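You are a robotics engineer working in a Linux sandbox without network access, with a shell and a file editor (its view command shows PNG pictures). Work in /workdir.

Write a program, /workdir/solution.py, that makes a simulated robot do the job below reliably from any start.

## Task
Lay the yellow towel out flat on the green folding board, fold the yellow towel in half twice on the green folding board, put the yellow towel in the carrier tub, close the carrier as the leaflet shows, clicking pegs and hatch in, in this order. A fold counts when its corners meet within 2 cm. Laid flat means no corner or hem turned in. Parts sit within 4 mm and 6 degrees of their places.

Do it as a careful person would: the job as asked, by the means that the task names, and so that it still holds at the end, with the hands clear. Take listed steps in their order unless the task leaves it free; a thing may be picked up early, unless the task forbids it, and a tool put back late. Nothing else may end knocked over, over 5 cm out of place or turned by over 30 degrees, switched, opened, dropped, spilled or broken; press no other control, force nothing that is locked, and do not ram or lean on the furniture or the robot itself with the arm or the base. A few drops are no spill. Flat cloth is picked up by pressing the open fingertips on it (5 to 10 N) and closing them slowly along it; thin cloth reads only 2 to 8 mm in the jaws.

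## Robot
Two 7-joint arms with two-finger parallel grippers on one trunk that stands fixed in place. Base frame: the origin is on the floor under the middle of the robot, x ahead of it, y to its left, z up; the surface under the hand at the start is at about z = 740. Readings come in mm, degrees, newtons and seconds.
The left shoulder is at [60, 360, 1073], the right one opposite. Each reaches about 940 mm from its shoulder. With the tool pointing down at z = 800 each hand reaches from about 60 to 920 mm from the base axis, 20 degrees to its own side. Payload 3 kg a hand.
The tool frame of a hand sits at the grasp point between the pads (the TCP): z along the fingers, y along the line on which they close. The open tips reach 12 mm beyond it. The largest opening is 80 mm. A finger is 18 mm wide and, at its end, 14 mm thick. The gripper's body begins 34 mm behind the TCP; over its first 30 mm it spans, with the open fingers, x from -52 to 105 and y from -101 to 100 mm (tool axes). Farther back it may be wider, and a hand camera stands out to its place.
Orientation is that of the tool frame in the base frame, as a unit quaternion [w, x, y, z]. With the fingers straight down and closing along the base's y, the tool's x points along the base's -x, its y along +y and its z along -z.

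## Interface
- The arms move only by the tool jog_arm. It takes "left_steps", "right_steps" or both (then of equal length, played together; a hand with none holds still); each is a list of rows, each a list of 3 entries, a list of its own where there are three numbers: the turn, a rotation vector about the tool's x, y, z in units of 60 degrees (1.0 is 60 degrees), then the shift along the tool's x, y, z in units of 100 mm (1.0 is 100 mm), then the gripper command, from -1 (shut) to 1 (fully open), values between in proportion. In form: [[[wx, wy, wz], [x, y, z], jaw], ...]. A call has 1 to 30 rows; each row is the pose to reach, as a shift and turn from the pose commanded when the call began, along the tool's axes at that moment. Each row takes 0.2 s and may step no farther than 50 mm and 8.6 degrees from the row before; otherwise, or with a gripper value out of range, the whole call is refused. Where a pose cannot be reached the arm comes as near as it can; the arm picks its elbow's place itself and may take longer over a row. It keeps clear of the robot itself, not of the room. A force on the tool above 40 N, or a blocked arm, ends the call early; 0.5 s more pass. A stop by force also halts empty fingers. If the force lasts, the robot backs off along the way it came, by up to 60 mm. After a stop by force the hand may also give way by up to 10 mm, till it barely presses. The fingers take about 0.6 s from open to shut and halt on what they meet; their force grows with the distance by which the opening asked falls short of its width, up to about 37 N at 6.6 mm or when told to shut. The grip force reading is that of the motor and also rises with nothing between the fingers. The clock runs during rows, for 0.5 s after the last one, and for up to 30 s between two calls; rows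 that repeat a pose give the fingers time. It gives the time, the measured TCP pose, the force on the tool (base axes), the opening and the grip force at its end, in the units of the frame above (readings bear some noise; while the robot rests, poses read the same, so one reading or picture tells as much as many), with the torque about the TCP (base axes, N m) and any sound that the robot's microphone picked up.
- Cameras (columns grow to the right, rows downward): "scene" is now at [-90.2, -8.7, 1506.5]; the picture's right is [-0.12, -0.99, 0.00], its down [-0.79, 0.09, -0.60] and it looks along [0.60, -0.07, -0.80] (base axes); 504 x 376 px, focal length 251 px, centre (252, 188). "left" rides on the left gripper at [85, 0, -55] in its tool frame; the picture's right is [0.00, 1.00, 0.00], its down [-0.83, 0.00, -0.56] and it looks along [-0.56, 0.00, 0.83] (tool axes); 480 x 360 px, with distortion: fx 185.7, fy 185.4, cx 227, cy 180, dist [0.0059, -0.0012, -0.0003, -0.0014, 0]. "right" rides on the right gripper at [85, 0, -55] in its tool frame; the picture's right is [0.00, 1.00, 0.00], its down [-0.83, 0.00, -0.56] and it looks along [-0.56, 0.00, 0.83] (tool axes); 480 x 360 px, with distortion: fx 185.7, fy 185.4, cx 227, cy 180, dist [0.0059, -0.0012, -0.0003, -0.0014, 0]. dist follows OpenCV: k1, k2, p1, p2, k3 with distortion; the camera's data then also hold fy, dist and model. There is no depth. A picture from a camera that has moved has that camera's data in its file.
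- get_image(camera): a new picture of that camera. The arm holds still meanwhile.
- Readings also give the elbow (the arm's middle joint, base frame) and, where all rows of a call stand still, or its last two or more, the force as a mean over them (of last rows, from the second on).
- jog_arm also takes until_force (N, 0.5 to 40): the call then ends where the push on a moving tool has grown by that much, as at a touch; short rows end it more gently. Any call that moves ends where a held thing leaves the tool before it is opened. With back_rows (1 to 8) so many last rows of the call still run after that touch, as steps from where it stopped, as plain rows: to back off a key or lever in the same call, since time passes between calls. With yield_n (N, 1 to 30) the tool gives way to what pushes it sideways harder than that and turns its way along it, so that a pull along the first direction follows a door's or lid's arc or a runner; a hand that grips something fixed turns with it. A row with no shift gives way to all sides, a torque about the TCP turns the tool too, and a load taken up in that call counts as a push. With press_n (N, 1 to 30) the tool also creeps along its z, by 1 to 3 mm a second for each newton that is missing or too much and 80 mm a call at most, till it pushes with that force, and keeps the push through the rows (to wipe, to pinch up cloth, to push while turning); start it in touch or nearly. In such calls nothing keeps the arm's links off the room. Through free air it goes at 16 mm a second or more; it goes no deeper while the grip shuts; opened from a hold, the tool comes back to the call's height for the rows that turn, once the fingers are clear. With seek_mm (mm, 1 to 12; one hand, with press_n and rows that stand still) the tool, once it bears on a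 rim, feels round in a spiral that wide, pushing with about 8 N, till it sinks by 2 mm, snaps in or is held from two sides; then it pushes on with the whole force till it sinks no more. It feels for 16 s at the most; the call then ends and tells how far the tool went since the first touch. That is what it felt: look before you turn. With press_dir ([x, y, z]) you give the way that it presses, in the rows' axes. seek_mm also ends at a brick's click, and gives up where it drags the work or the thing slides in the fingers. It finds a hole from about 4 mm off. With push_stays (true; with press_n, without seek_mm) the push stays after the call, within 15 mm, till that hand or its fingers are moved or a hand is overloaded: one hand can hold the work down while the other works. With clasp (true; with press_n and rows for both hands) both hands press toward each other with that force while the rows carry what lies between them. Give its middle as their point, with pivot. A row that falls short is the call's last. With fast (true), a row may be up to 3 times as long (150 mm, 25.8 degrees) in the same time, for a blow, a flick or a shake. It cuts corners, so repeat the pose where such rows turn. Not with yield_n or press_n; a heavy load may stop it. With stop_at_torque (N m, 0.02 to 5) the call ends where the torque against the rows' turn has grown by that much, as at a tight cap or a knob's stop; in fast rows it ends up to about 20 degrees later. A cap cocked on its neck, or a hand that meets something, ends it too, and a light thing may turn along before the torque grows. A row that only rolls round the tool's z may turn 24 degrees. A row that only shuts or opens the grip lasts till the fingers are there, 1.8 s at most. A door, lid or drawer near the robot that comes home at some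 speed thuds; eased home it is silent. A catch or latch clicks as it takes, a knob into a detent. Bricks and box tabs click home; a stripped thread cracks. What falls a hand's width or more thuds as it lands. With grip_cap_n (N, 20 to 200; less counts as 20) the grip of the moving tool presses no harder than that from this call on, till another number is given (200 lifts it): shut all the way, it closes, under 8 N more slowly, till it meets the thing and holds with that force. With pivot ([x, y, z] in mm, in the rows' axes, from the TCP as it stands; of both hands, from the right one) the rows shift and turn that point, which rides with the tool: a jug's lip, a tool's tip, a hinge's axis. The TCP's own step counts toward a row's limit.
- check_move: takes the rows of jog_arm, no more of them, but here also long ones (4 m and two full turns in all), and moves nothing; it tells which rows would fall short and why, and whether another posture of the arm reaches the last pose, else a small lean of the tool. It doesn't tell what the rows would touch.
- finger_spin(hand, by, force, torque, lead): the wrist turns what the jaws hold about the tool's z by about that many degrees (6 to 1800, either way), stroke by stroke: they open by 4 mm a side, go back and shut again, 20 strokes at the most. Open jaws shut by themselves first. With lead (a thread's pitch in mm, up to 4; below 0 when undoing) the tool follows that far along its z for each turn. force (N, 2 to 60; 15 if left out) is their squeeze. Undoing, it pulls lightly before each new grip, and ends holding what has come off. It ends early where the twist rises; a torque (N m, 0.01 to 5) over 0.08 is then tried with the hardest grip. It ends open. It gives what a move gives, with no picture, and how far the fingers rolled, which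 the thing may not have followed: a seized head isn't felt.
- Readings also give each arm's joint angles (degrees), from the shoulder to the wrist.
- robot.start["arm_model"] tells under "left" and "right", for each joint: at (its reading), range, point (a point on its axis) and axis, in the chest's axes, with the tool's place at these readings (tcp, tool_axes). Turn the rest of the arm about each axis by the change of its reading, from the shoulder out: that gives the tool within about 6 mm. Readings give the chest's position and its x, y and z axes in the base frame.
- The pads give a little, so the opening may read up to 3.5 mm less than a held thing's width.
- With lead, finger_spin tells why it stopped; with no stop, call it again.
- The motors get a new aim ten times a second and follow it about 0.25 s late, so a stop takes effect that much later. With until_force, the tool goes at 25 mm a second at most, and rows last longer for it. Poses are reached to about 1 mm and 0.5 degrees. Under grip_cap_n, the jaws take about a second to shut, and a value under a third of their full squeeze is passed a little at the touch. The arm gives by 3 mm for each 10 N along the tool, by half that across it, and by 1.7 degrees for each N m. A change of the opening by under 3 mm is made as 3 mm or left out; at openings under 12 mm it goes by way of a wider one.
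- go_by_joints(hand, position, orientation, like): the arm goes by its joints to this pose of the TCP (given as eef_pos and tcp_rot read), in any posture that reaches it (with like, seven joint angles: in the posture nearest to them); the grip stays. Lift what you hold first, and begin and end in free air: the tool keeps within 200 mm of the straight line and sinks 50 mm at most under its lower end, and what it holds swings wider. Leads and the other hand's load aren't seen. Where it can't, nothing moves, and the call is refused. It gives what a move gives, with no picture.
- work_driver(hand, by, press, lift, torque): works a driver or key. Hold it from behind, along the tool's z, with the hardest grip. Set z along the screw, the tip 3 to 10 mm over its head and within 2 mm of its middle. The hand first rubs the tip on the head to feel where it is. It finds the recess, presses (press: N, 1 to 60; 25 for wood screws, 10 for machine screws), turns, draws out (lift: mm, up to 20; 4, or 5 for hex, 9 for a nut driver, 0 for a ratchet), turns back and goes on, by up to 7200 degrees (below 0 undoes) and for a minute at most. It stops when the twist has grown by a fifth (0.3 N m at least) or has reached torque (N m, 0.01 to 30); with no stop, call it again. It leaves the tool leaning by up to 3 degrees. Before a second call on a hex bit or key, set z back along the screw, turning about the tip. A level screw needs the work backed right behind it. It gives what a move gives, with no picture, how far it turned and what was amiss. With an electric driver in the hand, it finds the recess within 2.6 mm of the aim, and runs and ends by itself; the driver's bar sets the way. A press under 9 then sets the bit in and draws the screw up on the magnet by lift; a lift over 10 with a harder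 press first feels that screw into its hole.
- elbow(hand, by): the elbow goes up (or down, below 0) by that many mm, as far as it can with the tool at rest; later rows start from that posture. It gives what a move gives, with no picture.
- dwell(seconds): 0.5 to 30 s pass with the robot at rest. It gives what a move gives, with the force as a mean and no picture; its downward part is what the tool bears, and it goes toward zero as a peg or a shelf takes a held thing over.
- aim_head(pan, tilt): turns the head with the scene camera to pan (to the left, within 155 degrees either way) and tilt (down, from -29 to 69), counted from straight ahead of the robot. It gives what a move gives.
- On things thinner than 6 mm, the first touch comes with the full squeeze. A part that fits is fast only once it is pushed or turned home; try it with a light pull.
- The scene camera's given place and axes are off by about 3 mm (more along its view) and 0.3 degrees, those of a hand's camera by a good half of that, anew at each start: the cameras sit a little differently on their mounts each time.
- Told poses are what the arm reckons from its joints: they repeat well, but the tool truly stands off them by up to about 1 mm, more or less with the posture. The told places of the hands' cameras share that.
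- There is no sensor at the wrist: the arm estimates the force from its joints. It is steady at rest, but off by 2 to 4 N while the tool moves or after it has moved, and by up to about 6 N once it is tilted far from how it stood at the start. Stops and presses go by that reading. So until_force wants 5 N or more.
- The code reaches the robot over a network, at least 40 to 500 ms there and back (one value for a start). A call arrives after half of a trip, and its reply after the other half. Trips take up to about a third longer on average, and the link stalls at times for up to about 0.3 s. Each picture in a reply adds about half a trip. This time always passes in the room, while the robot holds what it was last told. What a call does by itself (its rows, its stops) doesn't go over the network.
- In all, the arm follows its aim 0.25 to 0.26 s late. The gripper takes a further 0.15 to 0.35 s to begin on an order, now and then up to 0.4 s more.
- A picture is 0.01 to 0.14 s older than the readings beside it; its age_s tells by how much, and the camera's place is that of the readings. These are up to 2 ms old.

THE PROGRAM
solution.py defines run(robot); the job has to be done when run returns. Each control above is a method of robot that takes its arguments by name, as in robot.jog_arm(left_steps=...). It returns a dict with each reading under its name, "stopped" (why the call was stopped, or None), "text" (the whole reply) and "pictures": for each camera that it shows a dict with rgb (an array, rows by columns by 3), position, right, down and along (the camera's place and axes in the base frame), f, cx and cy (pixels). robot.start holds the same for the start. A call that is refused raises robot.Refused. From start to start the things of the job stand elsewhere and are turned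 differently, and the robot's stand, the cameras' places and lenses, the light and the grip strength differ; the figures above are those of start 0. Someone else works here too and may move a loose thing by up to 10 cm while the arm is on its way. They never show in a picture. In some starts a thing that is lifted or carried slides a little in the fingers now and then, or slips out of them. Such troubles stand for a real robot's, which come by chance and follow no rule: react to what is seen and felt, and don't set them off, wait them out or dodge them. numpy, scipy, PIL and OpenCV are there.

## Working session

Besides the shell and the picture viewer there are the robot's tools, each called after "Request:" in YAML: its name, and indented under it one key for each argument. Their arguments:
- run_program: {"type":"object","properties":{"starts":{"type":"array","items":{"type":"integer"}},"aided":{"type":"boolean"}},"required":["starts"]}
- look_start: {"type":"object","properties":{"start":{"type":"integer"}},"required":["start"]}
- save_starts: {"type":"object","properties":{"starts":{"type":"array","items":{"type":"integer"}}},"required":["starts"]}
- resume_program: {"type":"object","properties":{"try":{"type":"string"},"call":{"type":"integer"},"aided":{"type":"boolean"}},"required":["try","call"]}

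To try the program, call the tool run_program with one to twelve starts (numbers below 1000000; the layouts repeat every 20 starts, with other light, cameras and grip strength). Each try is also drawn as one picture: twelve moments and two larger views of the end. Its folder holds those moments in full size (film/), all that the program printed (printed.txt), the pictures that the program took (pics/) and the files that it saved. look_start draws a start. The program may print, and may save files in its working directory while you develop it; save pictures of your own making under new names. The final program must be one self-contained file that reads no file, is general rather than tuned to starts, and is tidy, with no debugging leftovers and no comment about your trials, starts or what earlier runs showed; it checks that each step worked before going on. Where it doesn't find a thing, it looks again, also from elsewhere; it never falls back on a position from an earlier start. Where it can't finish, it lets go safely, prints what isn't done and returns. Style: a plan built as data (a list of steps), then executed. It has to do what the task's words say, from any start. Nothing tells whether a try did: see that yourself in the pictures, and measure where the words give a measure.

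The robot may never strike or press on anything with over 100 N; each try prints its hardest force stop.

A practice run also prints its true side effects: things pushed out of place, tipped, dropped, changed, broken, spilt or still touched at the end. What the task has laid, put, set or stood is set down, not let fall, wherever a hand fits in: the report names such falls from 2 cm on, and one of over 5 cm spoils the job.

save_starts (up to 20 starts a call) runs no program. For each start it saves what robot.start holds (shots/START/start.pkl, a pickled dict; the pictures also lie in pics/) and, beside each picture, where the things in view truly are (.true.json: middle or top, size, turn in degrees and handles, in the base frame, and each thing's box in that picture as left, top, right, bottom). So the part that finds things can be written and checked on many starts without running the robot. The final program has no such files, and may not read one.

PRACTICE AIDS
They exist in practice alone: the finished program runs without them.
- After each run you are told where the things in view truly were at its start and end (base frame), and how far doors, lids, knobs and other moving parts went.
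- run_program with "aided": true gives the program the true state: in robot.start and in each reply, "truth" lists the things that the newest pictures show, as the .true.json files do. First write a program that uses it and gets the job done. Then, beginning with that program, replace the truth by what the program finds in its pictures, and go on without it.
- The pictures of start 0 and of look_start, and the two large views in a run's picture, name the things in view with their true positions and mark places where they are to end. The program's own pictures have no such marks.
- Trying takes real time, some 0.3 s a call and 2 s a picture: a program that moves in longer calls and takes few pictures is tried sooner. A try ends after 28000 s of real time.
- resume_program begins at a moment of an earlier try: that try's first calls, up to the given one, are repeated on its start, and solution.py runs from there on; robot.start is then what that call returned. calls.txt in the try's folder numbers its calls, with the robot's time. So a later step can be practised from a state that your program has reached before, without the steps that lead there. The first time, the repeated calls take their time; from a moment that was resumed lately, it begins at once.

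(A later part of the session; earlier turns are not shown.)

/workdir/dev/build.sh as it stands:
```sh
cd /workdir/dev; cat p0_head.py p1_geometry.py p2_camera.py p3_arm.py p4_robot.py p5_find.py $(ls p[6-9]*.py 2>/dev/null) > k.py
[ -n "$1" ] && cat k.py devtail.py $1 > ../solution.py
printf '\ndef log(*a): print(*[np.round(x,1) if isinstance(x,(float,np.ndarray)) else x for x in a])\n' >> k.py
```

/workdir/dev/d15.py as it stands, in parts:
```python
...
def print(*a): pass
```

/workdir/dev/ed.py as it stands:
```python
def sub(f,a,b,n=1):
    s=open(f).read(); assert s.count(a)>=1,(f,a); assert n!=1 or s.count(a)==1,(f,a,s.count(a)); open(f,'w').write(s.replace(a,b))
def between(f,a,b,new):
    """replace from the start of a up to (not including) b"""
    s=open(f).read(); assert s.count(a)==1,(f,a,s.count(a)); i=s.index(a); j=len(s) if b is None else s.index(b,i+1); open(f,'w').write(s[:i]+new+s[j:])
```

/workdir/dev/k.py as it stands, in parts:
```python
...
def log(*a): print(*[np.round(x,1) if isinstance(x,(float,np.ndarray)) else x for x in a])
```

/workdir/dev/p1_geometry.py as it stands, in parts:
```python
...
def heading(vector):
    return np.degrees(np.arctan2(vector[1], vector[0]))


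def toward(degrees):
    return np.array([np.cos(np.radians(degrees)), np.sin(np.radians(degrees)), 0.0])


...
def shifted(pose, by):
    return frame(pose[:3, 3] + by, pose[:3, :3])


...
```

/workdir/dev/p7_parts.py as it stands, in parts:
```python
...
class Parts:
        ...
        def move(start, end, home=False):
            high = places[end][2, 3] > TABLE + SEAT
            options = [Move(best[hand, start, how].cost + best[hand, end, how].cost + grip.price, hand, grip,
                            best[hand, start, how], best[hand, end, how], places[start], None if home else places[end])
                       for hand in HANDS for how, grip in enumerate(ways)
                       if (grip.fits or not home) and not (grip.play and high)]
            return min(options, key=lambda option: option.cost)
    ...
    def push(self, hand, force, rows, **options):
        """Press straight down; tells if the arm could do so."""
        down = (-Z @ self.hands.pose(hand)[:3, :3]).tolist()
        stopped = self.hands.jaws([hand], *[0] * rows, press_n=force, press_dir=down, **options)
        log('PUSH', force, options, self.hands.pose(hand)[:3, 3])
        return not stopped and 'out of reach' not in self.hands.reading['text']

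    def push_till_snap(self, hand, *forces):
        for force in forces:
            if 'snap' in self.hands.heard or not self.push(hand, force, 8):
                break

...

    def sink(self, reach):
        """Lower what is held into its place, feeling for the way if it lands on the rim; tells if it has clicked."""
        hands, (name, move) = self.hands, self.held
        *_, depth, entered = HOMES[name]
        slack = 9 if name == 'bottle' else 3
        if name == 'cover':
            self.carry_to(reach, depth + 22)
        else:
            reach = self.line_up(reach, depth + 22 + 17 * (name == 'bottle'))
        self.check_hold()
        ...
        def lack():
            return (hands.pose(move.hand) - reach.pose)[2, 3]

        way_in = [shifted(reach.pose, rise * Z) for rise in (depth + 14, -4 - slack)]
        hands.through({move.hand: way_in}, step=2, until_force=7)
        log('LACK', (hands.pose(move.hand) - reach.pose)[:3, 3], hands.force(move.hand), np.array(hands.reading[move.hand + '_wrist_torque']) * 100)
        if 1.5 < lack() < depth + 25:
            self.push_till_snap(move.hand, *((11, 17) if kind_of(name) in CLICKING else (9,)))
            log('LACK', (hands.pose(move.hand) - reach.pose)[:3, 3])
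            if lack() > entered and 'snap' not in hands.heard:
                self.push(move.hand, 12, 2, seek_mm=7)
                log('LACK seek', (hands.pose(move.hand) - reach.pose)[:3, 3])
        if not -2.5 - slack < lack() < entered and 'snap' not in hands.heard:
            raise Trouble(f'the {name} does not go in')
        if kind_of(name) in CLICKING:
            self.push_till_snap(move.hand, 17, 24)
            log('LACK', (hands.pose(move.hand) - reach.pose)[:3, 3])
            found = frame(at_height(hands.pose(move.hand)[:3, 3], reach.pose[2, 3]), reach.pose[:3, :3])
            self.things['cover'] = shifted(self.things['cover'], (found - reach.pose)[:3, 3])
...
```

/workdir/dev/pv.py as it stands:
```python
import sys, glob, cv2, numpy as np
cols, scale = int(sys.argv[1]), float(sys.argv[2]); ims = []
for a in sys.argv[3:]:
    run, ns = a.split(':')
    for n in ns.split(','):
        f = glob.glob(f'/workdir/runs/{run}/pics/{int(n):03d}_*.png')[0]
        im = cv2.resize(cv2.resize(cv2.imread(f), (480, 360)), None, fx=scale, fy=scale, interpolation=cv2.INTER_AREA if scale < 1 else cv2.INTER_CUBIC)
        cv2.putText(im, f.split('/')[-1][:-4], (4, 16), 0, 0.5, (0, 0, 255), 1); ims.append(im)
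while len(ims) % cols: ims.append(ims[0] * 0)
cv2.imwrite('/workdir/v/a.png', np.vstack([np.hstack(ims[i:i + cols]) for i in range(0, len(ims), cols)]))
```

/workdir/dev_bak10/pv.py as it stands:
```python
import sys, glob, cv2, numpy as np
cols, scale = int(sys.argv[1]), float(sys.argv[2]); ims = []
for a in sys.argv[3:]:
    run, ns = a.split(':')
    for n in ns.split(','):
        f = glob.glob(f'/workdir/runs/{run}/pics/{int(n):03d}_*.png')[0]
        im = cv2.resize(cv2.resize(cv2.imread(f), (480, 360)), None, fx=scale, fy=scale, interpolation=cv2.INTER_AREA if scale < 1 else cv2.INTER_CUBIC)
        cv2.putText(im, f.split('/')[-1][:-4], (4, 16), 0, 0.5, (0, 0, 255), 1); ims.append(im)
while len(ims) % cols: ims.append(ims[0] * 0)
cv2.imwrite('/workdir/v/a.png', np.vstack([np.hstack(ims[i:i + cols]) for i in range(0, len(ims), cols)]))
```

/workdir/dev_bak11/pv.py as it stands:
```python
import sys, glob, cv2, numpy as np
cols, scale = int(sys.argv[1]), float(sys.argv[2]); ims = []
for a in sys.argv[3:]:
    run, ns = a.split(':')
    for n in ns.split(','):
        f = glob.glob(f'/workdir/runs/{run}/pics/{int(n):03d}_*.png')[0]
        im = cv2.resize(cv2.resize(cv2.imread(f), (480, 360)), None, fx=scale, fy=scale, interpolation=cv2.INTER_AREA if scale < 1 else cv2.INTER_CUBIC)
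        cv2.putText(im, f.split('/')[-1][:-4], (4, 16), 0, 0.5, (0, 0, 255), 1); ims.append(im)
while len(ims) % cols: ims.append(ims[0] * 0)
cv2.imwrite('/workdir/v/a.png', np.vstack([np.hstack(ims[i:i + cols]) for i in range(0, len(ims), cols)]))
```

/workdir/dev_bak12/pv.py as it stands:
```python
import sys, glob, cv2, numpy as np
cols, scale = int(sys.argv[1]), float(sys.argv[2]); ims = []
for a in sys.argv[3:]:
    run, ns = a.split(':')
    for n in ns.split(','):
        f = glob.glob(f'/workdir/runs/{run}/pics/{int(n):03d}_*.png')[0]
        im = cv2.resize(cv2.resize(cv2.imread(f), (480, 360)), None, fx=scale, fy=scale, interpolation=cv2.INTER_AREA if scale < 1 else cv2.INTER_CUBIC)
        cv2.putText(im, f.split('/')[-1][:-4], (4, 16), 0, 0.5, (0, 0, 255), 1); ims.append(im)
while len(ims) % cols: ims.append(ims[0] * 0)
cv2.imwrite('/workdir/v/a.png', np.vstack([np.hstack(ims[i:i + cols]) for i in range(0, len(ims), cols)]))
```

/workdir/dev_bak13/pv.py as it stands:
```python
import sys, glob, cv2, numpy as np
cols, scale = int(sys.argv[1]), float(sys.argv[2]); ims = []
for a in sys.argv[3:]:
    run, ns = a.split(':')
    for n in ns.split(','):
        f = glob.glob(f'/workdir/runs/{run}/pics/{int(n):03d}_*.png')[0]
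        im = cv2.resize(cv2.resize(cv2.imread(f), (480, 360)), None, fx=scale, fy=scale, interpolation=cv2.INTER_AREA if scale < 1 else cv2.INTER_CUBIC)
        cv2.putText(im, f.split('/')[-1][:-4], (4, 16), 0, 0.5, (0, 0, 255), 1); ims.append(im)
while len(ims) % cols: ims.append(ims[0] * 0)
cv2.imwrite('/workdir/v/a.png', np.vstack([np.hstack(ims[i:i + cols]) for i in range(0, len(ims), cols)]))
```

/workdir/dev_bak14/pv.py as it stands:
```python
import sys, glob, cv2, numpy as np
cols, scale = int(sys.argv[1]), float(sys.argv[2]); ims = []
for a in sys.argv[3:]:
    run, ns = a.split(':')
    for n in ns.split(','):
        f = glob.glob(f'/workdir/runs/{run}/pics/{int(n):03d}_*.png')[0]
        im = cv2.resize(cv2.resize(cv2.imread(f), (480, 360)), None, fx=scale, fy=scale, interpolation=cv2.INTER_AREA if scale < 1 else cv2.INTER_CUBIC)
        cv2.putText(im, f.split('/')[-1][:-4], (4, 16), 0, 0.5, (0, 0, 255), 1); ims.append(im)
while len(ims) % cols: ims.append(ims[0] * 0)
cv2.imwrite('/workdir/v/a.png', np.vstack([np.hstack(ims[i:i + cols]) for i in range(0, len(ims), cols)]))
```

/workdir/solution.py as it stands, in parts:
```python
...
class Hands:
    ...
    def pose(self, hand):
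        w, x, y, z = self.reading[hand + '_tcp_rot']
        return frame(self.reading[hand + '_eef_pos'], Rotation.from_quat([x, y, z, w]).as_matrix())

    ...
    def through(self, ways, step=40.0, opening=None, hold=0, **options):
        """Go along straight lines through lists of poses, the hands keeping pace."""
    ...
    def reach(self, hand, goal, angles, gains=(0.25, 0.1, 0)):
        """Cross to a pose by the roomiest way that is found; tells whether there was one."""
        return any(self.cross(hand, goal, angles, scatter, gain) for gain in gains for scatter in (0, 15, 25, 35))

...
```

```bash
cd /workdir; python3 dev/pv.py 3 1.0 086_start355:330,340,349,368,378,388,406,417,426 085_start329:367,376,412
```

```text
(no output)
```

View /workdir/v/a.png

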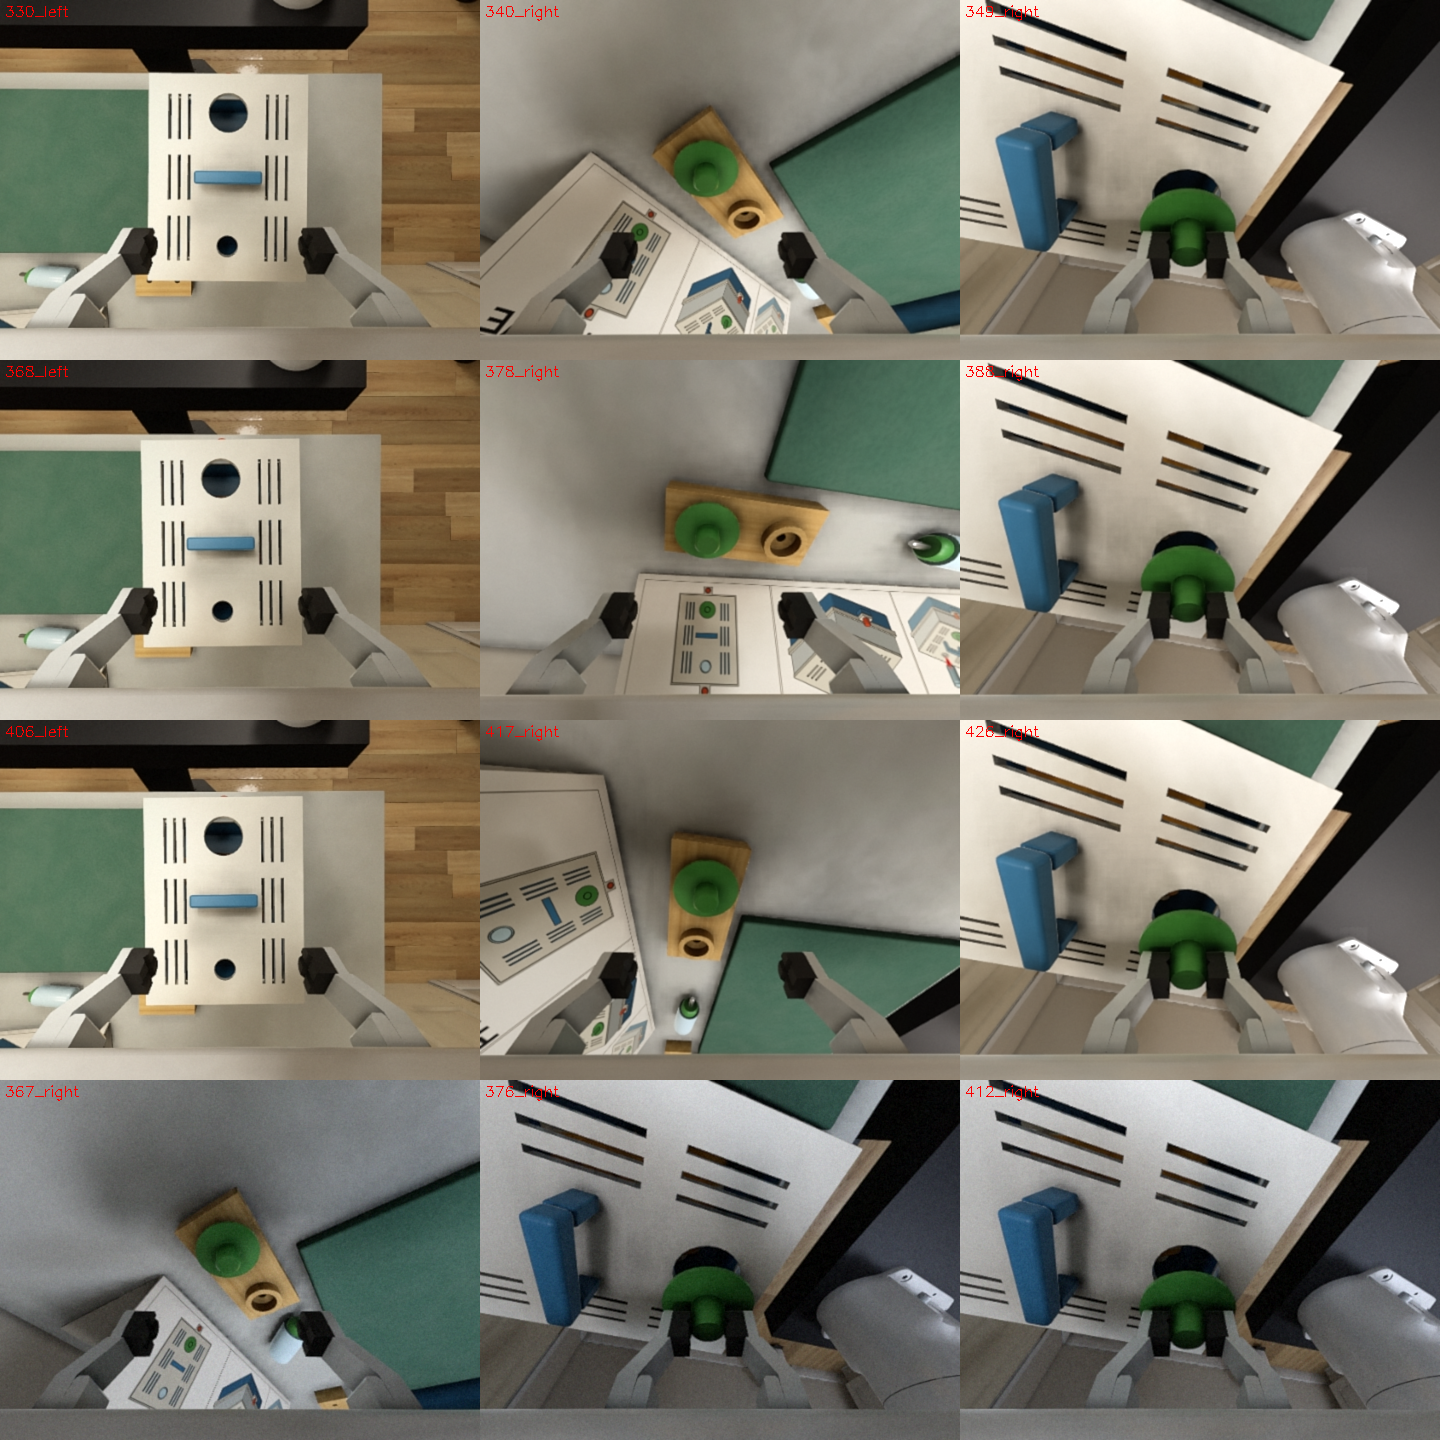

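```bash
cd /workdir; cat > /tmp/h.py <<'EOF'
import glob,re
for f in sorted(glob.glob('/workdir/runs/0[78]*/log.txt')):
    L=open(f).read().split('\n'); on=False; row=[]
    for l in L:
        if l.startswith('=='):
            if row and (any('seek' in x for x in row) or f.split('/')[3][:3]>='084'): print(f.split('/')[3].replace('_start',':'),*row)
            on='hatch' in l; row=[]
        if not on: continue
        if l.startswith('PLAN') and 'put z' in l: row.append(l.split()[6][0]+l.split('put z ')[1].split()[0])
        if l.startswith('CORR'): row.append('C'+l.split()[2])
        if l.startswith('LINE'): row.append('L'+l.split()[2])
        if l.startswith('LACK seek'): row.append('seek'+l.split()[2])
        elif l.startswith('LACK'): row.append(l.split()[1])
        if 'heard: snap' in l: row.append('snap')
EOF
python3 /tmp/h.py | sed 's/,0\.\]/]/g' | cut -c1-200
```

```text
084:311 r[1,2,-10] C[-0.5,-0.2] L[1.8,-1.3] [0.4,0.6,1.4] snap [0.7,1.5,0.3]
084:312 r[3,4,-9] C[0.,-0.4] L[1.8,0.1] [-0.,0.7,2.1] [0.1,0.9,1.8] snap [0.4,1.2,0.3]
084:313 r[1,2,-10] C[1.1,0.3] L[0.7,-0.3] [-0.3,0.,2.] [0.2,0.4,1.7] snap [0.1,0.6,0.5]
084:314 r[3,4,-9] C[0.5,1.6] L[0.9,-0.3] [-0.1,-0.,1.4] snap [0.8,1.7,-0.9]
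084:315 r[0,0,-10] C[0.2,0.3] L[0.1,-0.3] [-0.1,0.8,1.9] [0.3,1.1,1.6] snap [0.3,1.1,0.3]
084:316 r[1,2,-10] C[0.3,0.7] L[1.3,0.1] [-0.1,0.6,1.1] snap [0.,1.,0.2]
084:317 r[1,2,-10] C[0.4,0.1] L[-0.2,-0.3] [0.6,0.3,1.7] [0.7,0.6,1.4] snap [0.4,0.5,0.1]
084:319 r[2,2,-10] C[-0.7,-0.] L[1.3,0.9] [-0.5,-0.4,4.6] [-0.4,-0.2,1.2] snap [-0.3,-0.1,-0.1]
084:321 r[2,2,-10] C[-0.3,-0.4] L[1.8,0.7] [0.1,0.5,1.9] [0.1,1.1,1.4] snap [0.,1.4,0.3]
084:323 r[1,2,-10] C[0.8,-1.5] L[0.1,1.2] [0.5,0.1,1.3] snap [0.9,0.1,-0.1]
084:326 r[1,2,-10] C[-0.2,0.2] L[1.1,-1.] [0.2,-0.,2.5] [0.3,0.4,2.2] snap [0.6,1.,0.7]
084:328 r[2,5,-9] C[0.1,0.6] L[1.4,-1.8] [-0.,0.1,1.5] [0.2,0.9,0.9] snap [-0.,1.]
085:324 r[2,2,-10] C[-0.2,0.] L[-0.4,-1.1] [-0.2,0.5,1.4] snap [0.1,1.,-0.3]
085:325 r[2,2,-10] C[-1.,0.6] l[0,0,-10] C[-1.,2.5] L[0.8,0.1] [-0.4,0.9,2.2] [0.1,0.8,1.9] snap [-0.2,0.7,0.8]
085:327 l[2,-5,-9] C[0.4,0.2] L[0.4,0.4] [0.4,-0.4,1.8] [0.6,0.2,1.6] snap [0.7,0.6,0.5]
085:329 r[0,0,-10] C[0.1,-0.8] L[1.9,-1.6] [-0.,0.4,6.5] [0.1,0.9,6.1] seek[-1.1,0.7,5.9]
085:329 r[0,0,-10] C[-0.6,-0.6] L[1.8,-1.6] [-0.4,1.1,1.5] snap [-0.6,0.9]
085:330 r[1,2,-10] C[-0.,0.2] L[0.,0.] [-0.1,0.2,7.] [0.3,0.2,6.6] seek[1.3,-1.3,1.6] snap [2.,-0.4,-0.1]
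085:332 r[3,4,-9] C[0.5,0.7] L[0.2,-0.4] [-0.1,0.,1.8] [0.1,0.4,1.4] snap [0.1,0.5]
085:338 r[3,4,-9] C[0.2,-0.] L[-0.8,2.9] [-0.1,0.1,2.3] [0.1,0.6,1.9] snap [0.6,0.8,-0.5]
085:339 r[2,2,-10] C[-0.3,0.6] L[2.4,-0.8] [-0.1,-0.,1.1] snap [0.2,0.7,-0.7]
085:340 r[1,2,-10] C[1.1,0.5]
085:340 r[2,5,-9] C[1.3,-1.3] L[2.7,-0.5] [-0.2,0.2,-0.1] snap [-0.6,0.9,-1.8]
085:342 r[2,2,-10] C[-0.4,-0.] l[0,0,-10] C[0.1,1.9] L[0.,0.3] [-0.3,0.5,1.6] [0.2,0.5,1.2] snap [-0.,0.3,0.1]
085:343 r[1,2,-10] C[-0.2,0.4] L[-1.3,1.4] [0.2,-0.2,1.7] [0.3,0.,1.3] snap [0.4,0.2,-1.]
085:346 r[2,2,-10] C[-0.2,-0.] L[-0.5,-1.6] [0.4,0.2,1.] snap [0.2,1.3,-0.3]
```

```bash
cd /workdir/dev; grep -n "def toward" -A3 p1_geometry.py; grep -n "def heading" -A3 p1_geometry.py; cat > /tmp/e.py <<'EOF'
from ed import *
f='p7_parts.py'
sub(f,'''    def sink(self, reach):
''','''    def probe(self, hand, pose, depth):
        """Lift what is held off the rim, and lower it again towards a pose."""
        hands = self.hands
        hands.through({hand: [shifted(hands.pose(hand), 5 * Z), shifted(pose, (depth + 5) * Z)]}, step=4, hold=1)
        hands.through({hand: [shifted(pose, -4 * Z)]}, step=1.5, until_force=7)
        self.push_till_snap(hand, 11)

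    def sink(self, reach):
''')
sub(f,'''            return (hands.pose(move.hand) - reach.pose)[2, 3]

''','''            return (hands.pose(move.hand) - reach.pose)[2, 3]

        def on_rim():
            return lack() > entered and 'snap' not in hands.heard

''')
sub(f,'''            if lack() > entered and 'snap' not in hands.heard:
                self.push(''','''            for bearing in (90, 270, 30, 210, 150, 330):
                if name == 'hatch' and on_rim():
                    self.probe(move.hand, shifted(reach.pose, 2.2 * toward(heading(reach.pose[:, 1]) + bearing)), depth)
                    log('LACK probe', (hands.pose(move.hand) - reach.pose)[:3, 3])
            if on_rim():
                self.push(''')
EOF
PYTHONPATH=. python3 /tmp/e.py; sh build.sh; python3 strip.py; cd ..; python3 -m py_compile solution.py && cp solution.py final_v5.py; diff final_v4.py final_v5.py
```

```text
16:def toward(degrees):
17-    return np.array([np.cos(np.radians(degrees)), np.sin(np.radians(degrees)), 0.0])
18-
19-
12:def heading(vector):
13-    return np.degrees(np.arctan2(vector[1], vector[0]))
14-
15-
lines 2172 long 0 max 120
1136c1136
< OVERHANGS, UPPER_LEFT = (15.0, 7.0), 12.0
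---
> OVERHANGS, UPPER_LEFT = (15.0, 7.0), 11.0
1231,1232c1231,1232
<         def matches(edge, chosen, depth):
<             behind = depths[chosen] - edge
---
>         def matches(edge, chosen, depth, slant=0.0):
>             behind = depths[chosen] - edge - slant * (29 - inside[chosen])
1238c1238,1239
<         agree, band = matches(edge, near, 33)
---
>         agree, band = max((matches(edge, near, 33, slant) for slant in np.linspace(-0.25, 0.25, 11)),
>                           key=lambda match: np.logical_and(*match).sum())
1240c1241
<         top = 38 - 2 * np.interp(columns / 64, (0.7 if hem == YELLOW_HEM else 0.5, 0.85), (0, 1)).sum()
---
>         top = 38 - 2 * np.interp(columns / 64, (0.75, 0.88) if hem == YELLOW_HEM else (0.5, 0.85), (0, 1)).sum()
1502a1504
>         The fingertips stay behind the edge of the lower layer, which they would otherwise shove along.
1516c1518
<             self.drag({(hand,): (end.corner + 30 * shape.ahead - 26 * SIDE[hand] * shape.left,
---
>             self.drag({(hand,): (end.corner + (30 + max(-end.ahead, 0)) * shape.ahead - 26 * SIDE[hand] * shape.left,
1562c1564
<             spare, lag = np.clip(-miss @ shape.left, 0, 6), min(top.inside - 6, miss @ shape.left + 7)
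---
>             spare, lag = np.clip(-miss @ shape.left, 0, 6), min(top.inside - 5.5, miss @ shape.left + 7)
1972a1975,1981
>     def probe(self, hand, pose, depth):
>         """Lift what is held off the rim, and lower it again towards a pose."""
>         hands = self.hands
>         hands.through({hand: [shifted(hands.pose(hand), 5 * Z), shifted(pose, (depth + 5) * Z)]}, step=4, hold=1)
>         hands.through({hand: [shifted(pose, -4 * Z)]}, step=1.5, until_force=7)
>         self.push_till_snap(hand, 11)
> 
1987a1997,1999
>         def on_rim():
>             return lack() > entered and 'snap' not in hands.heard
> 
1992c2004,2007
<             if lack() > entered and 'snap' not in hands.heard:
---
>             for bearing in (90, 270, 30, 210, 150, 330):
>                 if name == 'hatch' and on_rim():
>                     self.probe(move.hand, shifted(reach.pose, 2.2 * toward(heading(reach.pose[:, 1]) + bearing)), depth)
>             if on_rim():
```

Request:
run_program:
  starts: [362,363,364,365,366,370,372,373,374,375,378,380]

```text
start 362: the program ran to its end; ended at 911 s after 437 calls; force stops 0; side effects: none; picture: runs/089_start362/film.png
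truly, at the start (base frame, mm): yellow towel middle [579.0, 70.0, 764.0], its own corners [[714.0, -64.0, 759.0], [702.0, 240.0, 759.0], [539.0, 103.0, 764.0], [456.0, -63.0, 759.0]], 78% lying open; green folding board top [588.0, 98.0, 756.0], turned 90.0 degrees; carrier tub top [598.0, 428.0, 744.0], turned -90.0 degrees; carrier cover middle [598.0, -237.0, 795.0], turned -90.0 degrees; drinking bottle middle [780.0, 149.0, 757.0], turned 172.0 degrees; cover peg middle [837.0, 356.0, 750.0], turned -93.0 degrees; cover peg middle [813.0, 236.0, 750.0], turned -111.0 degrees; feeding hatch middle [791.0, -150.0, 776.0], turned 93.0 degrees; carrier tub middle [598.0, 428.0, 771.0], turned -90.0 degrees; green folding board middle [588.0, 98.0, 748.0], turned -90.0 degrees; peg block middle [785.0, 313.0, 751.0], turned -90.0 degrees; bottle block middle [790.0, -117.0, 757.0], turned -87.0 degrees
truly, at the end (base frame, mm): yellow towel middle [598.0, 426.0, 762.0], its own corners [[660.0, 503.0, 762.0], [651.0, 503.0, 747.0], [664.0, 504.0, 751.0], [664.0, 502.0, 757.0]], 23% lying open; green folding board top [588.0, 98.0, 756.0], turned 90.0 degrees; carrier cover middle [598.0, 428.0, 848.0], turned -90.0 degrees; drinking bottle middle [683.0, 429.0, 882.0], turned -126.0 degrees; feeding hatch middle [518.0, 427.0, 873.0], turned 147.0 degrees
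The job is done.

start 363: the program ran to its end; ended at 718 s after 339 calls; force stops 0; side effects: none; picture: runs/089_start363/film.png
truly, at the start (base frame, mm): yellow towel middle [494.0, -95.0, 764.0], its own corners [[630.0, -228.0, 758.0], [615.0, 76.0, 759.0], [454.0, -63.0, 764.0], [372.0, -229.0, 759.0]], 77% lying open; green folding board top [470.0, -97.0, 756.0], turned 89.0 degrees; carrier tub top [498.0, 228.0, 744.0], turned -90.0 degrees; carrier cover middle [474.0, -508.0, 795.0], turned -167.0 degrees; drinking bottle middle [687.0, -255.0, 790.0], turned -97.0 degrees; cover peg middle [694.0, 270.0, 750.0], turned 6.0 degrees; cover peg middle [772.0, 200.0, 750.0], turned 0.0 degrees; feeding hatch middle [679.0, -325.0, 776.0], turned 83.0 degrees; carrier tub middle [498.0, 228.0, 771.0], turned -90.0 degrees; green folding board middle [470.0, -97.0, 748.0], turned -91.0 degrees; bottle block middle [683.0, -293.0, 757.0], turned -97.0 degrees; peg block middle [685.0, 113.0, 751.0], turned -90.0 degrees; leaflet middle [847.0, -102.0, 873.0], turned -87.0 degrees
truly, at the end (base frame, mm): yellow towel middle [495.0, 225.0, 761.0], its own corners [[555.0, 304.0, 764.0], [555.0, 302.0, 747.0], [561.0, 301.0, 752.0], [564.0, 303.0, 758.0]], 24% lying open; green folding board top [471.0, -97.0, 756.0], turned 89.0 degrees; carrier cover middle [496.0, 228.0, 848.0], turned -90.0 degrees; drinking bottle middle [581.0, 227.0, 882.0], turned -53.0 degrees; cover peg middle [351.0, 229.0, 802.0], turned -168.0 degrees; feeding hatch middle [416.0, 228.0, 873.0], turned 125.0 degrees
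truly, parts that move: door lever turns from 0 (shut) to 40 (open) degrees: -0 at the start, -0 to -0 on the way, -0 at the end
The job is done.

start 364: the program ran to its end; ended at 817 s after 360 calls; force stops 1, the hardest at 40 N; side effects: none; picture: runs/089_start364/film.png
truly, at the start (base frame, mm): yellow towel middle [529.0, -53.0, 764.0], its own corners [[666.0, -185.0, 759.0], [649.0, 119.0, 759.0], [489.0, -21.0, 764.0], [408.0, -188.0, 759.0]], 78% lying open; green folding board top [525.0, -53.0, 756.0], turned 92.0 degrees; carrier tub top [548.0, 278.0, 744.0], turned -90.0 degrees; carrier cover middle [505.0, -449.0, 795.0], turned 102.0 degrees; drinking bottle middle [767.0, -143.0, 757.0], turned 58.0 degrees; cover peg middle [756.0, 49.0, 750.0], turned 151.0 degrees; cover peg middle [740.0, -12.0, 750.0], turned -149.0 degrees; feeding hatch middle [751.0, -320.0, 776.0], turned 94.0 degrees; carrier tub middle [548.0, 278.0, 771.0], turned -90.0 degrees; green folding board middle [525.0, -53.0, 748.0], turned -88.0 degrees; peg block middle [735.0, 163.0, 751.0], turned -90.0 degrees; bottle block middle [748.0, -287.0, 757.0], turned -86.0 degrees
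truly, at the end (base frame, mm): yellow towel middle [544.0, 269.0, 762.0], its own corners [[609.0, 346.0, 763.0], [605.0, 340.0, 747.0], [619.0, 337.0, 751.0], [617.0, 343.0, 757.0]], 24% lying open; green folding board top [526.0, -53.0, 756.0], turned 92.0 degrees; carrier cover middle [547.0, 280.0, 848.0], turned -90.0 degrees; drinking bottle middle [632.0, 280.0, 882.0], turned -43.0 degrees; feeding hatch middle [467.0, 280.0, 873.0], turned 149.0 degrees
truly, parts that move: door lever turns from 0 (shut) to 40 (open) degrees: -0 at the start, -0 to -0 on the way, -0 at the end
The job is done.

start 365: the program ran to its end; ended at 877 s after 412 calls; force stops 0; side effects: none; picture: runs/089_start365/film.png
truly, at the start (base frame, mm): yellow towel middle [594.0, 105.0, 764.0], its own corners [[730.0, -28.0, 759.0], [715.0, 277.0, 759.0], [554.0, 137.0, 764.0], [472.0, -29.0, 759.0]], 77% lying open; green folding board top [588.0, 98.0, 756.0], turned 90.0 degrees; carrier tub top [598.0, 428.0, 744.0], turned -90.0 degrees; carrier cover middle [615.0, -294.0, 795.0], turned 4.0 degrees; drinking bottle middle [777.0, 82.0, 757.0], turned -165.0 degrees; cover peg middle [819.0, 425.0, 750.0], turned -57.0 degrees; cover peg middle [803.0, -1.0, 750.0], turned -20.0 degrees; feeding hatch middle [790.0, -156.0, 776.0], turned 92.0 degrees; carrier tub middle [598.0, 428.0, 771.0], turned -90.0 degrees; bottle block middle [789.0, -123.0, 757.0], turned -88.0 degrees; green folding board middle [588.0, 98.0, 748.0], turned -90.0 degrees; peg block middle [785.0, 313.0, 751.0], turned -90.0 degrees
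truly, at the end (base frame, mm): yellow towel middle [593.0, 426.0, 761.0], its own corners [[662.0, 498.0, 768.0], [655.0, 500.0, 747.0], [663.0, 504.0, 752.0], [666.0, 501.0, 757.0]], 24% lying open; green folding board top [588.0, 98.0, 756.0], turned 90.0 degrees; carrier cover middle [599.0, 431.0, 848.0], turned -90.0 degrees; drinking bottle middle [684.0, 431.0, 882.0], turned -152.0 degrees; feeding hatch middle [519.0, 431.0, 873.0], turned 151.0 degrees
The job is done.

start 366: the program ran to its end; ended at 820 s after 372 calls; force stops 0; side effects: none; picture: runs/089_start366/film.png
truly, at the start (base frame, mm): yellow towel middle [537.0, -95.0, 764.0], its own corners [[665.0, -235.0, 759.0], [666.0, 70.0, 759.0], [498.0, -61.0, 764.0], [408.0, -223.0, 759.0]], 76% lying open; green folding board top [538.0, -102.0, 756.0], turned 90.0 degrees; carrier tub top [548.0, 228.0, 744.0], turned -90.0 degrees; carrier cover middle [553.0, -537.0, 795.0], turned -176.0 degrees; drinking bottle middle [743.0, 16.0, 757.0], turned 135.0 degrees; cover peg middle [774.0, 193.0, 750.0], turned 43.0 degrees; cover peg middle [741.0, -111.0, 750.0], turned -50.0 degrees; feeding hatch middle [751.0, -356.0, 776.0], turned 93.0 degrees; carrier tub middle [548.0, 228.0, 771.0], turned -90.0 degrees; peg block middle [735.0, 113.0, 751.0], turned -90.0 degrees; green folding board middle [538.0, -102.0, 748.0], turned -90.0 degrees; bottle block middle [750.0, -323.0, 757.0], turned -87.0 degrees; leaflet middle [921.0, -74.0, 873.0], turned -87.0 degrees
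truly, at the end (base frame, mm): yellow towel middle [548.0, 225.0, 761.0], its own corners [[611.0, 303.0, 763.0], [603.0, 300.0, 747.0], [611.0, 303.0, 751.0], [617.0, 304.0, 757.0]], 24% lying open; green folding board top [538.0, -102.0, 756.0], turned 90.0 degrees; carrier cover middle [548.0, 230.0, 848.0], turned -90.0 degrees; drinking bottle middle [633.0, 230.0, 882.0], turned -52.0 degrees; cover peg middle [402.0, 229.0, 802.0], turned -168.0 degrees; cover peg middle [694.0, 229.0, 802.0], turned -11.0 degrees; feeding hatch middle [468.0, 230.0, 873.0], turned 148.0 degrees
truly, parts that move: door lever turns from 0 (shut) to 40 (open) degrees: -0 at the start, -0 to -0 on the way, -0 at the end
The job is done.

start 370: the program ran to its end; ended at 828 s after 348 calls; force stops 0; side effects: none; picture: runs/089_start370/film.png
truly, at the start (base frame, mm): yellow towel middle [485.0, -55.0, 764.0], its own corners [[613.0, -196.0, 759.0], [615.0, 109.0, 759.0], [446.0, -21.0, 764.0], [355.0, -182.0, 759.0]], 76% lying open; green folding board top [481.0, -53.0, 756.0], turned 91.0 degrees; carrier tub top [498.0, 278.0, 744.0], turned -90.0 degrees; carrier cover middle [502.0, -449.0, 795.0], turned -174.0 degrees; drinking bottle middle [690.0, -158.0, 757.0], turned 116.0 degrees; cover peg middle [694.0, -33.0, 750.0], turned -150.0 degrees; cover peg middle [767.0, 145.0, 750.0], turned 22.0 degrees; feeding hatch middle [700.0, -315.0, 776.0], turned 87.0 degrees; carrier tub middle [498.0, 278.0, 771.0], turned -90.0 degrees; peg block middle [685.0, 163.0, 751.0], turned -90.0 degrees; bottle block middle [701.0, -282.0, 757.0], turned -93.0 degrees; green folding board middle [481.0, -53.0, 748.0], turned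 -89.0 degrees; leaflet middle [866.0, -141.0, 873.0], turned -94.0 degrees
truly, at the end (base frame, mm): yellow towel middle [500.0, 265.0, 765.0], its own corners [[559.0, 344.0, 768.0], [555.0, 346.0, 747.0], [566.0, 346.0, 751.0], [568.0, 342.0, 757.0]], 22% lying open; green folding board top [481.0, -53.0, 756.0], turned 91.0 degrees; carrier cover middle [499.0, 279.0, 848.0], turned -90.0 degrees; drinking bottle middle [584.0, 280.0, 882.0], turned -171.0 degrees; cover peg middle [353.0, 279.0, 802.0], turned 159.0 degrees; feeding hatch middle [419.0, 279.0, 873.0], turned 149.0 degrees
truly, parts that move: door lever turns from 0 (shut) to 40 (open) degrees: -0 at the start, -0 to -0 on the way, -0 at the end
The job is done.

start 372: the program ran to its end; ended at 852 s after 395 calls; force stops 0; side effects: none; picture: runs/089_start372/film.png
truly, at the start (base frame, mm): yellow towel middle [594.0, 55.0, 764.0], its own corners [[730.0, -78.0, 759.0], [715.0, 227.0, 759.0], [554.0, 87.0, 764.0], [472.0, -79.0, 759.0]], 77% lying open; green folding board top [569.0, 47.0, 756.0], turned 90.0 degrees; carrier tub top [598.0, 378.0, 744.0], turned -90.0 degrees; carrier cover middle [594.0, -311.0, 795.0], turned -88.0 degrees; drinking bottle middle [766.0, 85.0, 757.0], turned -18.0 degrees; cover peg middle [833.0, 81.0, 750.0], turned 85.0 degrees; cover peg middle [849.0, 354.0, 750.0], turned 71.0 degrees; feeding hatch middle [807.0, -169.0, 776.0], turned 90.0 degrees; carrier tub middle [598.0, 378.0, 771.0], turned -90.0 degrees; peg block middle [785.0, 263.0, 751.0], turned -90.0 degrees; bottle block middle [807.0, -136.0, 757.0], turned -90.0 degrees; green folding board middle [569.0, 47.0, 748.0], turned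 -90.0 degrees
truly, at the end (base frame, mm): yellow towel middle [600.0, 374.0, 763.0], its own corners [[654.0, 458.0, 759.0], [647.0, 450.0, 747.0], [659.0, 451.0, 750.0], [663.0, 453.0, 755.0]], 24% lying open; green folding board top [569.0, 47.0, 756.0], turned 90.0 degrees; carrier cover middle [598.0, 380.0, 848.0], turned -90.0 degrees; drinking bottle middle [683.0, 380.0, 882.0], turned -151.0 degrees; cover peg middle [452.0, 379.0, 802.0], turned -172.0 degrees; cover peg middle [744.0, 379.0, 802.0], turned -124.0 degrees; feeding hatch middle [518.0, 380.0, 873.0], turned 131.0 degrees
Could not click the far peg in: the left hand was stopped (left hand): the held thing left the tool; the commanded pose is now the measured one.
Could not stand the bottle in the cover: the left hand was stopped (left hand): the held thing left the tool; the commanded pose is now the measured one.
The job is done.

start 373: the program ran to its end; ended at 909 s after 382 calls; force stops 0; side effects: none; picture: runs/089_start373/film.png
truly, at the start (base frame, mm): yellow towel middle [437.0, -14.0, 764.0], its own corners [[574.0, -147.0, 759.0], [557.0, 158.0, 759.0], [397.0, 18.0, 764.0], [316.0, -149.0, 759.0]], 78% lying open; green folding board top [433.0, 7.0, 756.0], turned 89.0 degrees; carrier tub top [448.0, 328.0, 744.0], turned -90.0 degrees; carrier cover middle [435.0, -386.0, 795.0], turned 175.0 degrees; drinking bottle middle [640.0, -365.0, 757.0], turned -96.0 degrees; cover peg middle [665.0, 61.0, 750.0], turned -74.0 degrees; cover peg middle [638.0, -62.0, 750.0], turned -62.0 degrees; feeding hatch middle [646.0, -242.0, 776.0], turned 94.0 degrees; carrier tub middle [448.0, 328.0, 771.0], turned -90.0 degrees; peg block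 middle [635.0, 213.0, 751.0], turned -90.0 degrees; bottle block middle [644.0, -209.0, 757.0], turned -86.0 degrees; green folding board middle [433.0, 7.0, 748.0], turned -91.0 degrees; leaflet middle [813.0, -38.0, 873.0], turned -86.0 degrees
truly, at the end (base frame, mm): yellow towel middle [440.0, 319.0, 760.0], its own corners [[504.0, 400.0, 769.0], [499.0, 399.0, 747.0], [512.0, 400.0, 751.0], [514.0, 398.0, 757.0]], 24% lying open; green folding board top [433.0, 7.0, 756.0], turned 89.0 degrees; carrier cover middle [446.0, 330.0, 848.0], turned -90.0 degrees; drinking bottle middle [531.0, 329.0, 882.0], turned -177.0 degrees; cover peg middle [301.0, 329.0, 802.0], turned -150.0 degrees; feeding hatch middle [366.0, 330.0, 873.0], turned 130.0 degrees
truly, parts that move: door lever turns from 0 (shut) to 40 (open) degrees: -0 at the start, -0 to -0 on the way, -0 at the end
Could not stand the bottle in the cover: the bottle does not go in.
The job is done.

start 374: the program ran to its end; ended at 865 s after 369 calls; force stops 0; side effects: none; picture: runs/089_start374/film.png
truly, at the start (base frame, mm): yellow towel middle [542.0, 79.0, 764.0], its own corners [[674.0, -58.0, 759.0], [667.0, 247.0, 759.0], [502.0, 112.0, 764.0], [416.0, -52.0, 759.0]], 77% lying open; green folding board top [538.0, 98.0, 756.0], turned 90.0 degrees; carrier tub top [548.0, 428.0, 744.0], turned -90.0 degrees; carrier cover middle [537.0, -267.0, 795.0], turned -94.0 degrees; drinking bottle middle [741.0, 155.0, 757.0], turned -9.0 degrees; cover peg middle [783.0, 56.0, 750.0], turned 1.0 degrees; cover peg middle [735.0, -28.0, 750.0], turned -106.0 degrees; feeding hatch middle [757.0, -187.0, 776.0], turned 86.0 degrees; bottle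 block middle [759.0, -154.0, 757.0], turned -94.0 degrees; carrier tub middle [548.0, 428.0, 771.0], turned -90.0 degrees; green folding board middle [538.0, 98.0, 748.0], turned -90.0 degrees; leaflet middle [921.0, 78.0, 873.0], turned -89.0 degrees; peg block middle [735.0, 313.0, 751.0], turned -90.0 degrees
truly, at the end (base frame, mm): yellow towel middle [543.0, 424.0, 759.0], its own corners [[611.0, 498.0, 766.0], [605.0, 499.0, 747.0], [616.0, 501.0, 752.0], [616.0, 501.0, 758.0]], 24% lying open; green folding board top [538.0, 98.0, 756.0], turned 90.0 degrees; carrier cover middle [549.0, 429.0, 848.0], turned -90.0 degrees; drinking bottle middle [634.0, 429.0, 882.0], turned -162.0 degrees; cover peg middle [402.0, 429.0, 802.0], turned 167.0 degrees; feeding hatch middle [469.0, 429.0, 873.0], turned 122.0 degrees
The job is done.

start 375: the program ran to its end; ended at 973 s after 441 calls; force stops 0; side effects: none; picture: runs/089_start375/film.png
truly, at the start (base frame, mm): yellow towel middle [435.0, -76.0, 764.0], its own corners [[565.0, -215.0, 759.0], [562.0, 90.0, 759.0], [396.0, -42.0, 764.0], [307.0, -206.0, 759.0]], 76% lying open; green folding board top [438.0, -102.0, 756.0], turned 90.0 degrees; carrier tub top [448.0, 228.0, 744.0], turned -90.0 degrees; carrier cover middle [430.0, -466.0, 795.0], turned -90.0 degrees; drinking bottle middle [630.0, -101.0, 757.0], turned 175.0 degrees; cover peg middle [641.0, 229.0, 750.0], turned -73.0 degrees; cover peg middle [636.0, -13.0, 750.0], turned -28.0 degrees; feeding hatch middle [635.0, -350.0, 776.0], turned 90.0 degrees; bottle block middle [635.0, -317.0, 757.0], turned -90.0 degrees; peg block middle [635.0, 113.0, 751.0], turned -90.0 degrees;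 leaflet middle [799.0, -202.0, 873.0], turned -85.0 degrees; carrier tub middle [448.0, 228.0, 771.0], turned -90.0 degrees; green folding board middle [438.0, -102.0, 748.0], turned -90.0 degrees
truly, at the end (base frame, mm): yellow towel middle [444.0, 217.0, 761.0], its own corners [[507.0, 294.0, 765.0], [503.0, 293.0, 747.0], [512.0, 296.0, 752.0], [512.0, 294.0, 758.0]], 24% lying open; green folding board top [438.0, -102.0, 756.0], turned 90.0 degrees; carrier cover middle [444.0, 220.0, 848.0], turned -88.0 degrees; drinking bottle middle [528.0, 222.0, 882.0], turned -41.0 degrees; cover peg middle [299.0, 215.0, 802.0], turned 144.0 degrees; feeding hatch middle [364.0, 217.0, 873.0], turned -176.0 degrees
truly, parts that move: door lever turns from 0 (shut) to 40 (open) degrees: -0 at the start, -0 to -0 on the way, -0 at the end
Could not click the far peg in: the left hand was stopped (left hand): the held thing left the tool; the commanded pose is now the measured one.
Could not click the hatch in: the hatch does not go in.
The job is done.

start 378: the program ran to its end; ended at 938 s after 471 calls; force stops 0; side effects: none; picture: runs/089_start378/film.png
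truly, at the start (base frame, mm): yellow towel middle [490.0, 47.0, 764.0], its own corners [[628.0, -83.0, 759.0], [608.0, 221.0, 759.0], [449.0, 79.0, 764.0], [371.0, -89.0, 759.0]], 77% lying open; green folding board top [478.0, 46.0, 756.0], turned 91.0 degrees; carrier tub top [498.0, 378.0, 744.0], turned -90.0 degrees; carrier cover middle [498.0, -287.0, 795.0], turned -90.0 degrees; drinking bottle middle [687.0, 54.0, 757.0], turned -3.0 degrees; cover peg middle [669.0, 173.0, 750.0], turned -178.0 degrees; cover peg middle [743.0, 284.0, 750.0], turned -67.0 degrees; feeding hatch middle [721.0, -207.0, 776.0], turned 56.0 degrees; carrier tub middle [498.0, 378.0, 771.0], turned -90.0 degrees; peg block middle [685.0, 263.0, 751.0], turned -90.0 degrees; bottle block middle [739.0, -180.0, 757.0], turned -124.0 degrees; green folding board middle [478.0, 46.0, 748.0], turned -89.0 degrees; leaflet middle [874.0, 134.0, 873.0], turned -89.0 degrees
truly, at the end (base frame, mm): yellow towel middle [499.0, 375.0, 761.0], its own corners [[552.0, 457.0, 763.0], [552.0, 455.0, 747.0], [562.0, 463.0, 750.0], [562.0, 455.0, 757.0]], 24% lying open; green folding board top [478.0, 46.0, 756.0], turned 91.0 degrees; carrier cover middle [499.0, 378.0, 848.0], turned -90.0 degrees; drinking bottle middle [585.0, 379.0, 882.0], turned -65.0 degrees; cover peg middle [353.0, 378.0, 802.0], turned -169.0 degrees; feeding hatch middle [419.0, 378.0, 873.0], turned 92.0 degrees
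Could not click the far peg in: the left hand was stopped in row 7 (left hand): the held thing left the tool; the commanded pose is now the measured one.
Could not stand the bottle in the cover: the bottle does not go in.
The job is done.

start 380: the program ran to its end; ended at 872 s after 417 calls; force stops 0; side effects: none; picture: runs/089_start380/film.png
truly, at the start (base frame, mm): yellow towel middle [444.0, 5.0, 764.0], its own corners [[580.0, -128.0, 759.0], [565.0, 176.0, 759.0], [404.0, 37.0, 764.0], [322.0, -129.0, 759.0]], 77% lying open; green folding board top [422.0, -27.0, 756.0], turned 90.0 degrees; carrier tub top [448.0, 328.0, 744.0], turned -90.0 degrees; carrier cover middle [465.0, -421.0, 795.0], turned 179.0 degrees; drinking bottle middle [643.0, 28.0, 757.0], turned 43.0 degrees; cover peg middle [653.0, 325.0, 750.0], turned 34.0 degrees; cover peg middle [649.0, 112.0, 750.0], turned 96.0 degrees; feeding hatch middle [657.0, -285.0, 776.0], turned 102.0 degrees; bottle block middle [650.0, -253.0, 757.0], turned -78.0 degrees; peg block middle [635.0, 213.0, 751.0], turned -90.0 degrees; carrier tub middle [448.0, 328.0, 771.0], turned -90.0 degrees; green folding board middle [422.0, -27.0, 748.0], turned -90.0 degrees; leaflet middle [813.0, 35.0, 873.0], turned -90.0 degrees
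truly, at the end (base frame, mm): yellow towel middle [446.0, 316.0, 762.0], its own corners [[509.0, 394.0, 768.0], [507.0, 395.0, 747.0], [519.0, 395.0, 751.0], [511.0, 396.0, 757.0]], 23% lying open; green folding board top [422.0, -27.0, 756.0], turned 90.0 degrees; carrier cover middle [447.0, 330.0, 848.0], turned -90.0 degrees; drinking bottle middle [531.0, 329.0, 882.0], turned 47.0 degrees; cover peg middle [301.0, 329.0, 802.0], turned -169.0 degrees; feeding hatch middle [367.0, 330.0, 873.0], turned 149.0 degrees
truly, parts that move: door lever turns from 0 (shut) to 40 (open) degrees: -0 at the start, -0 to -0 on the way, -0 at the end
Could not stand the bottle in the cover: the right hand was stopped in row 4 (right hand): the held thing left the tool; the commanded pose is now the measured one.
The job is done.
```

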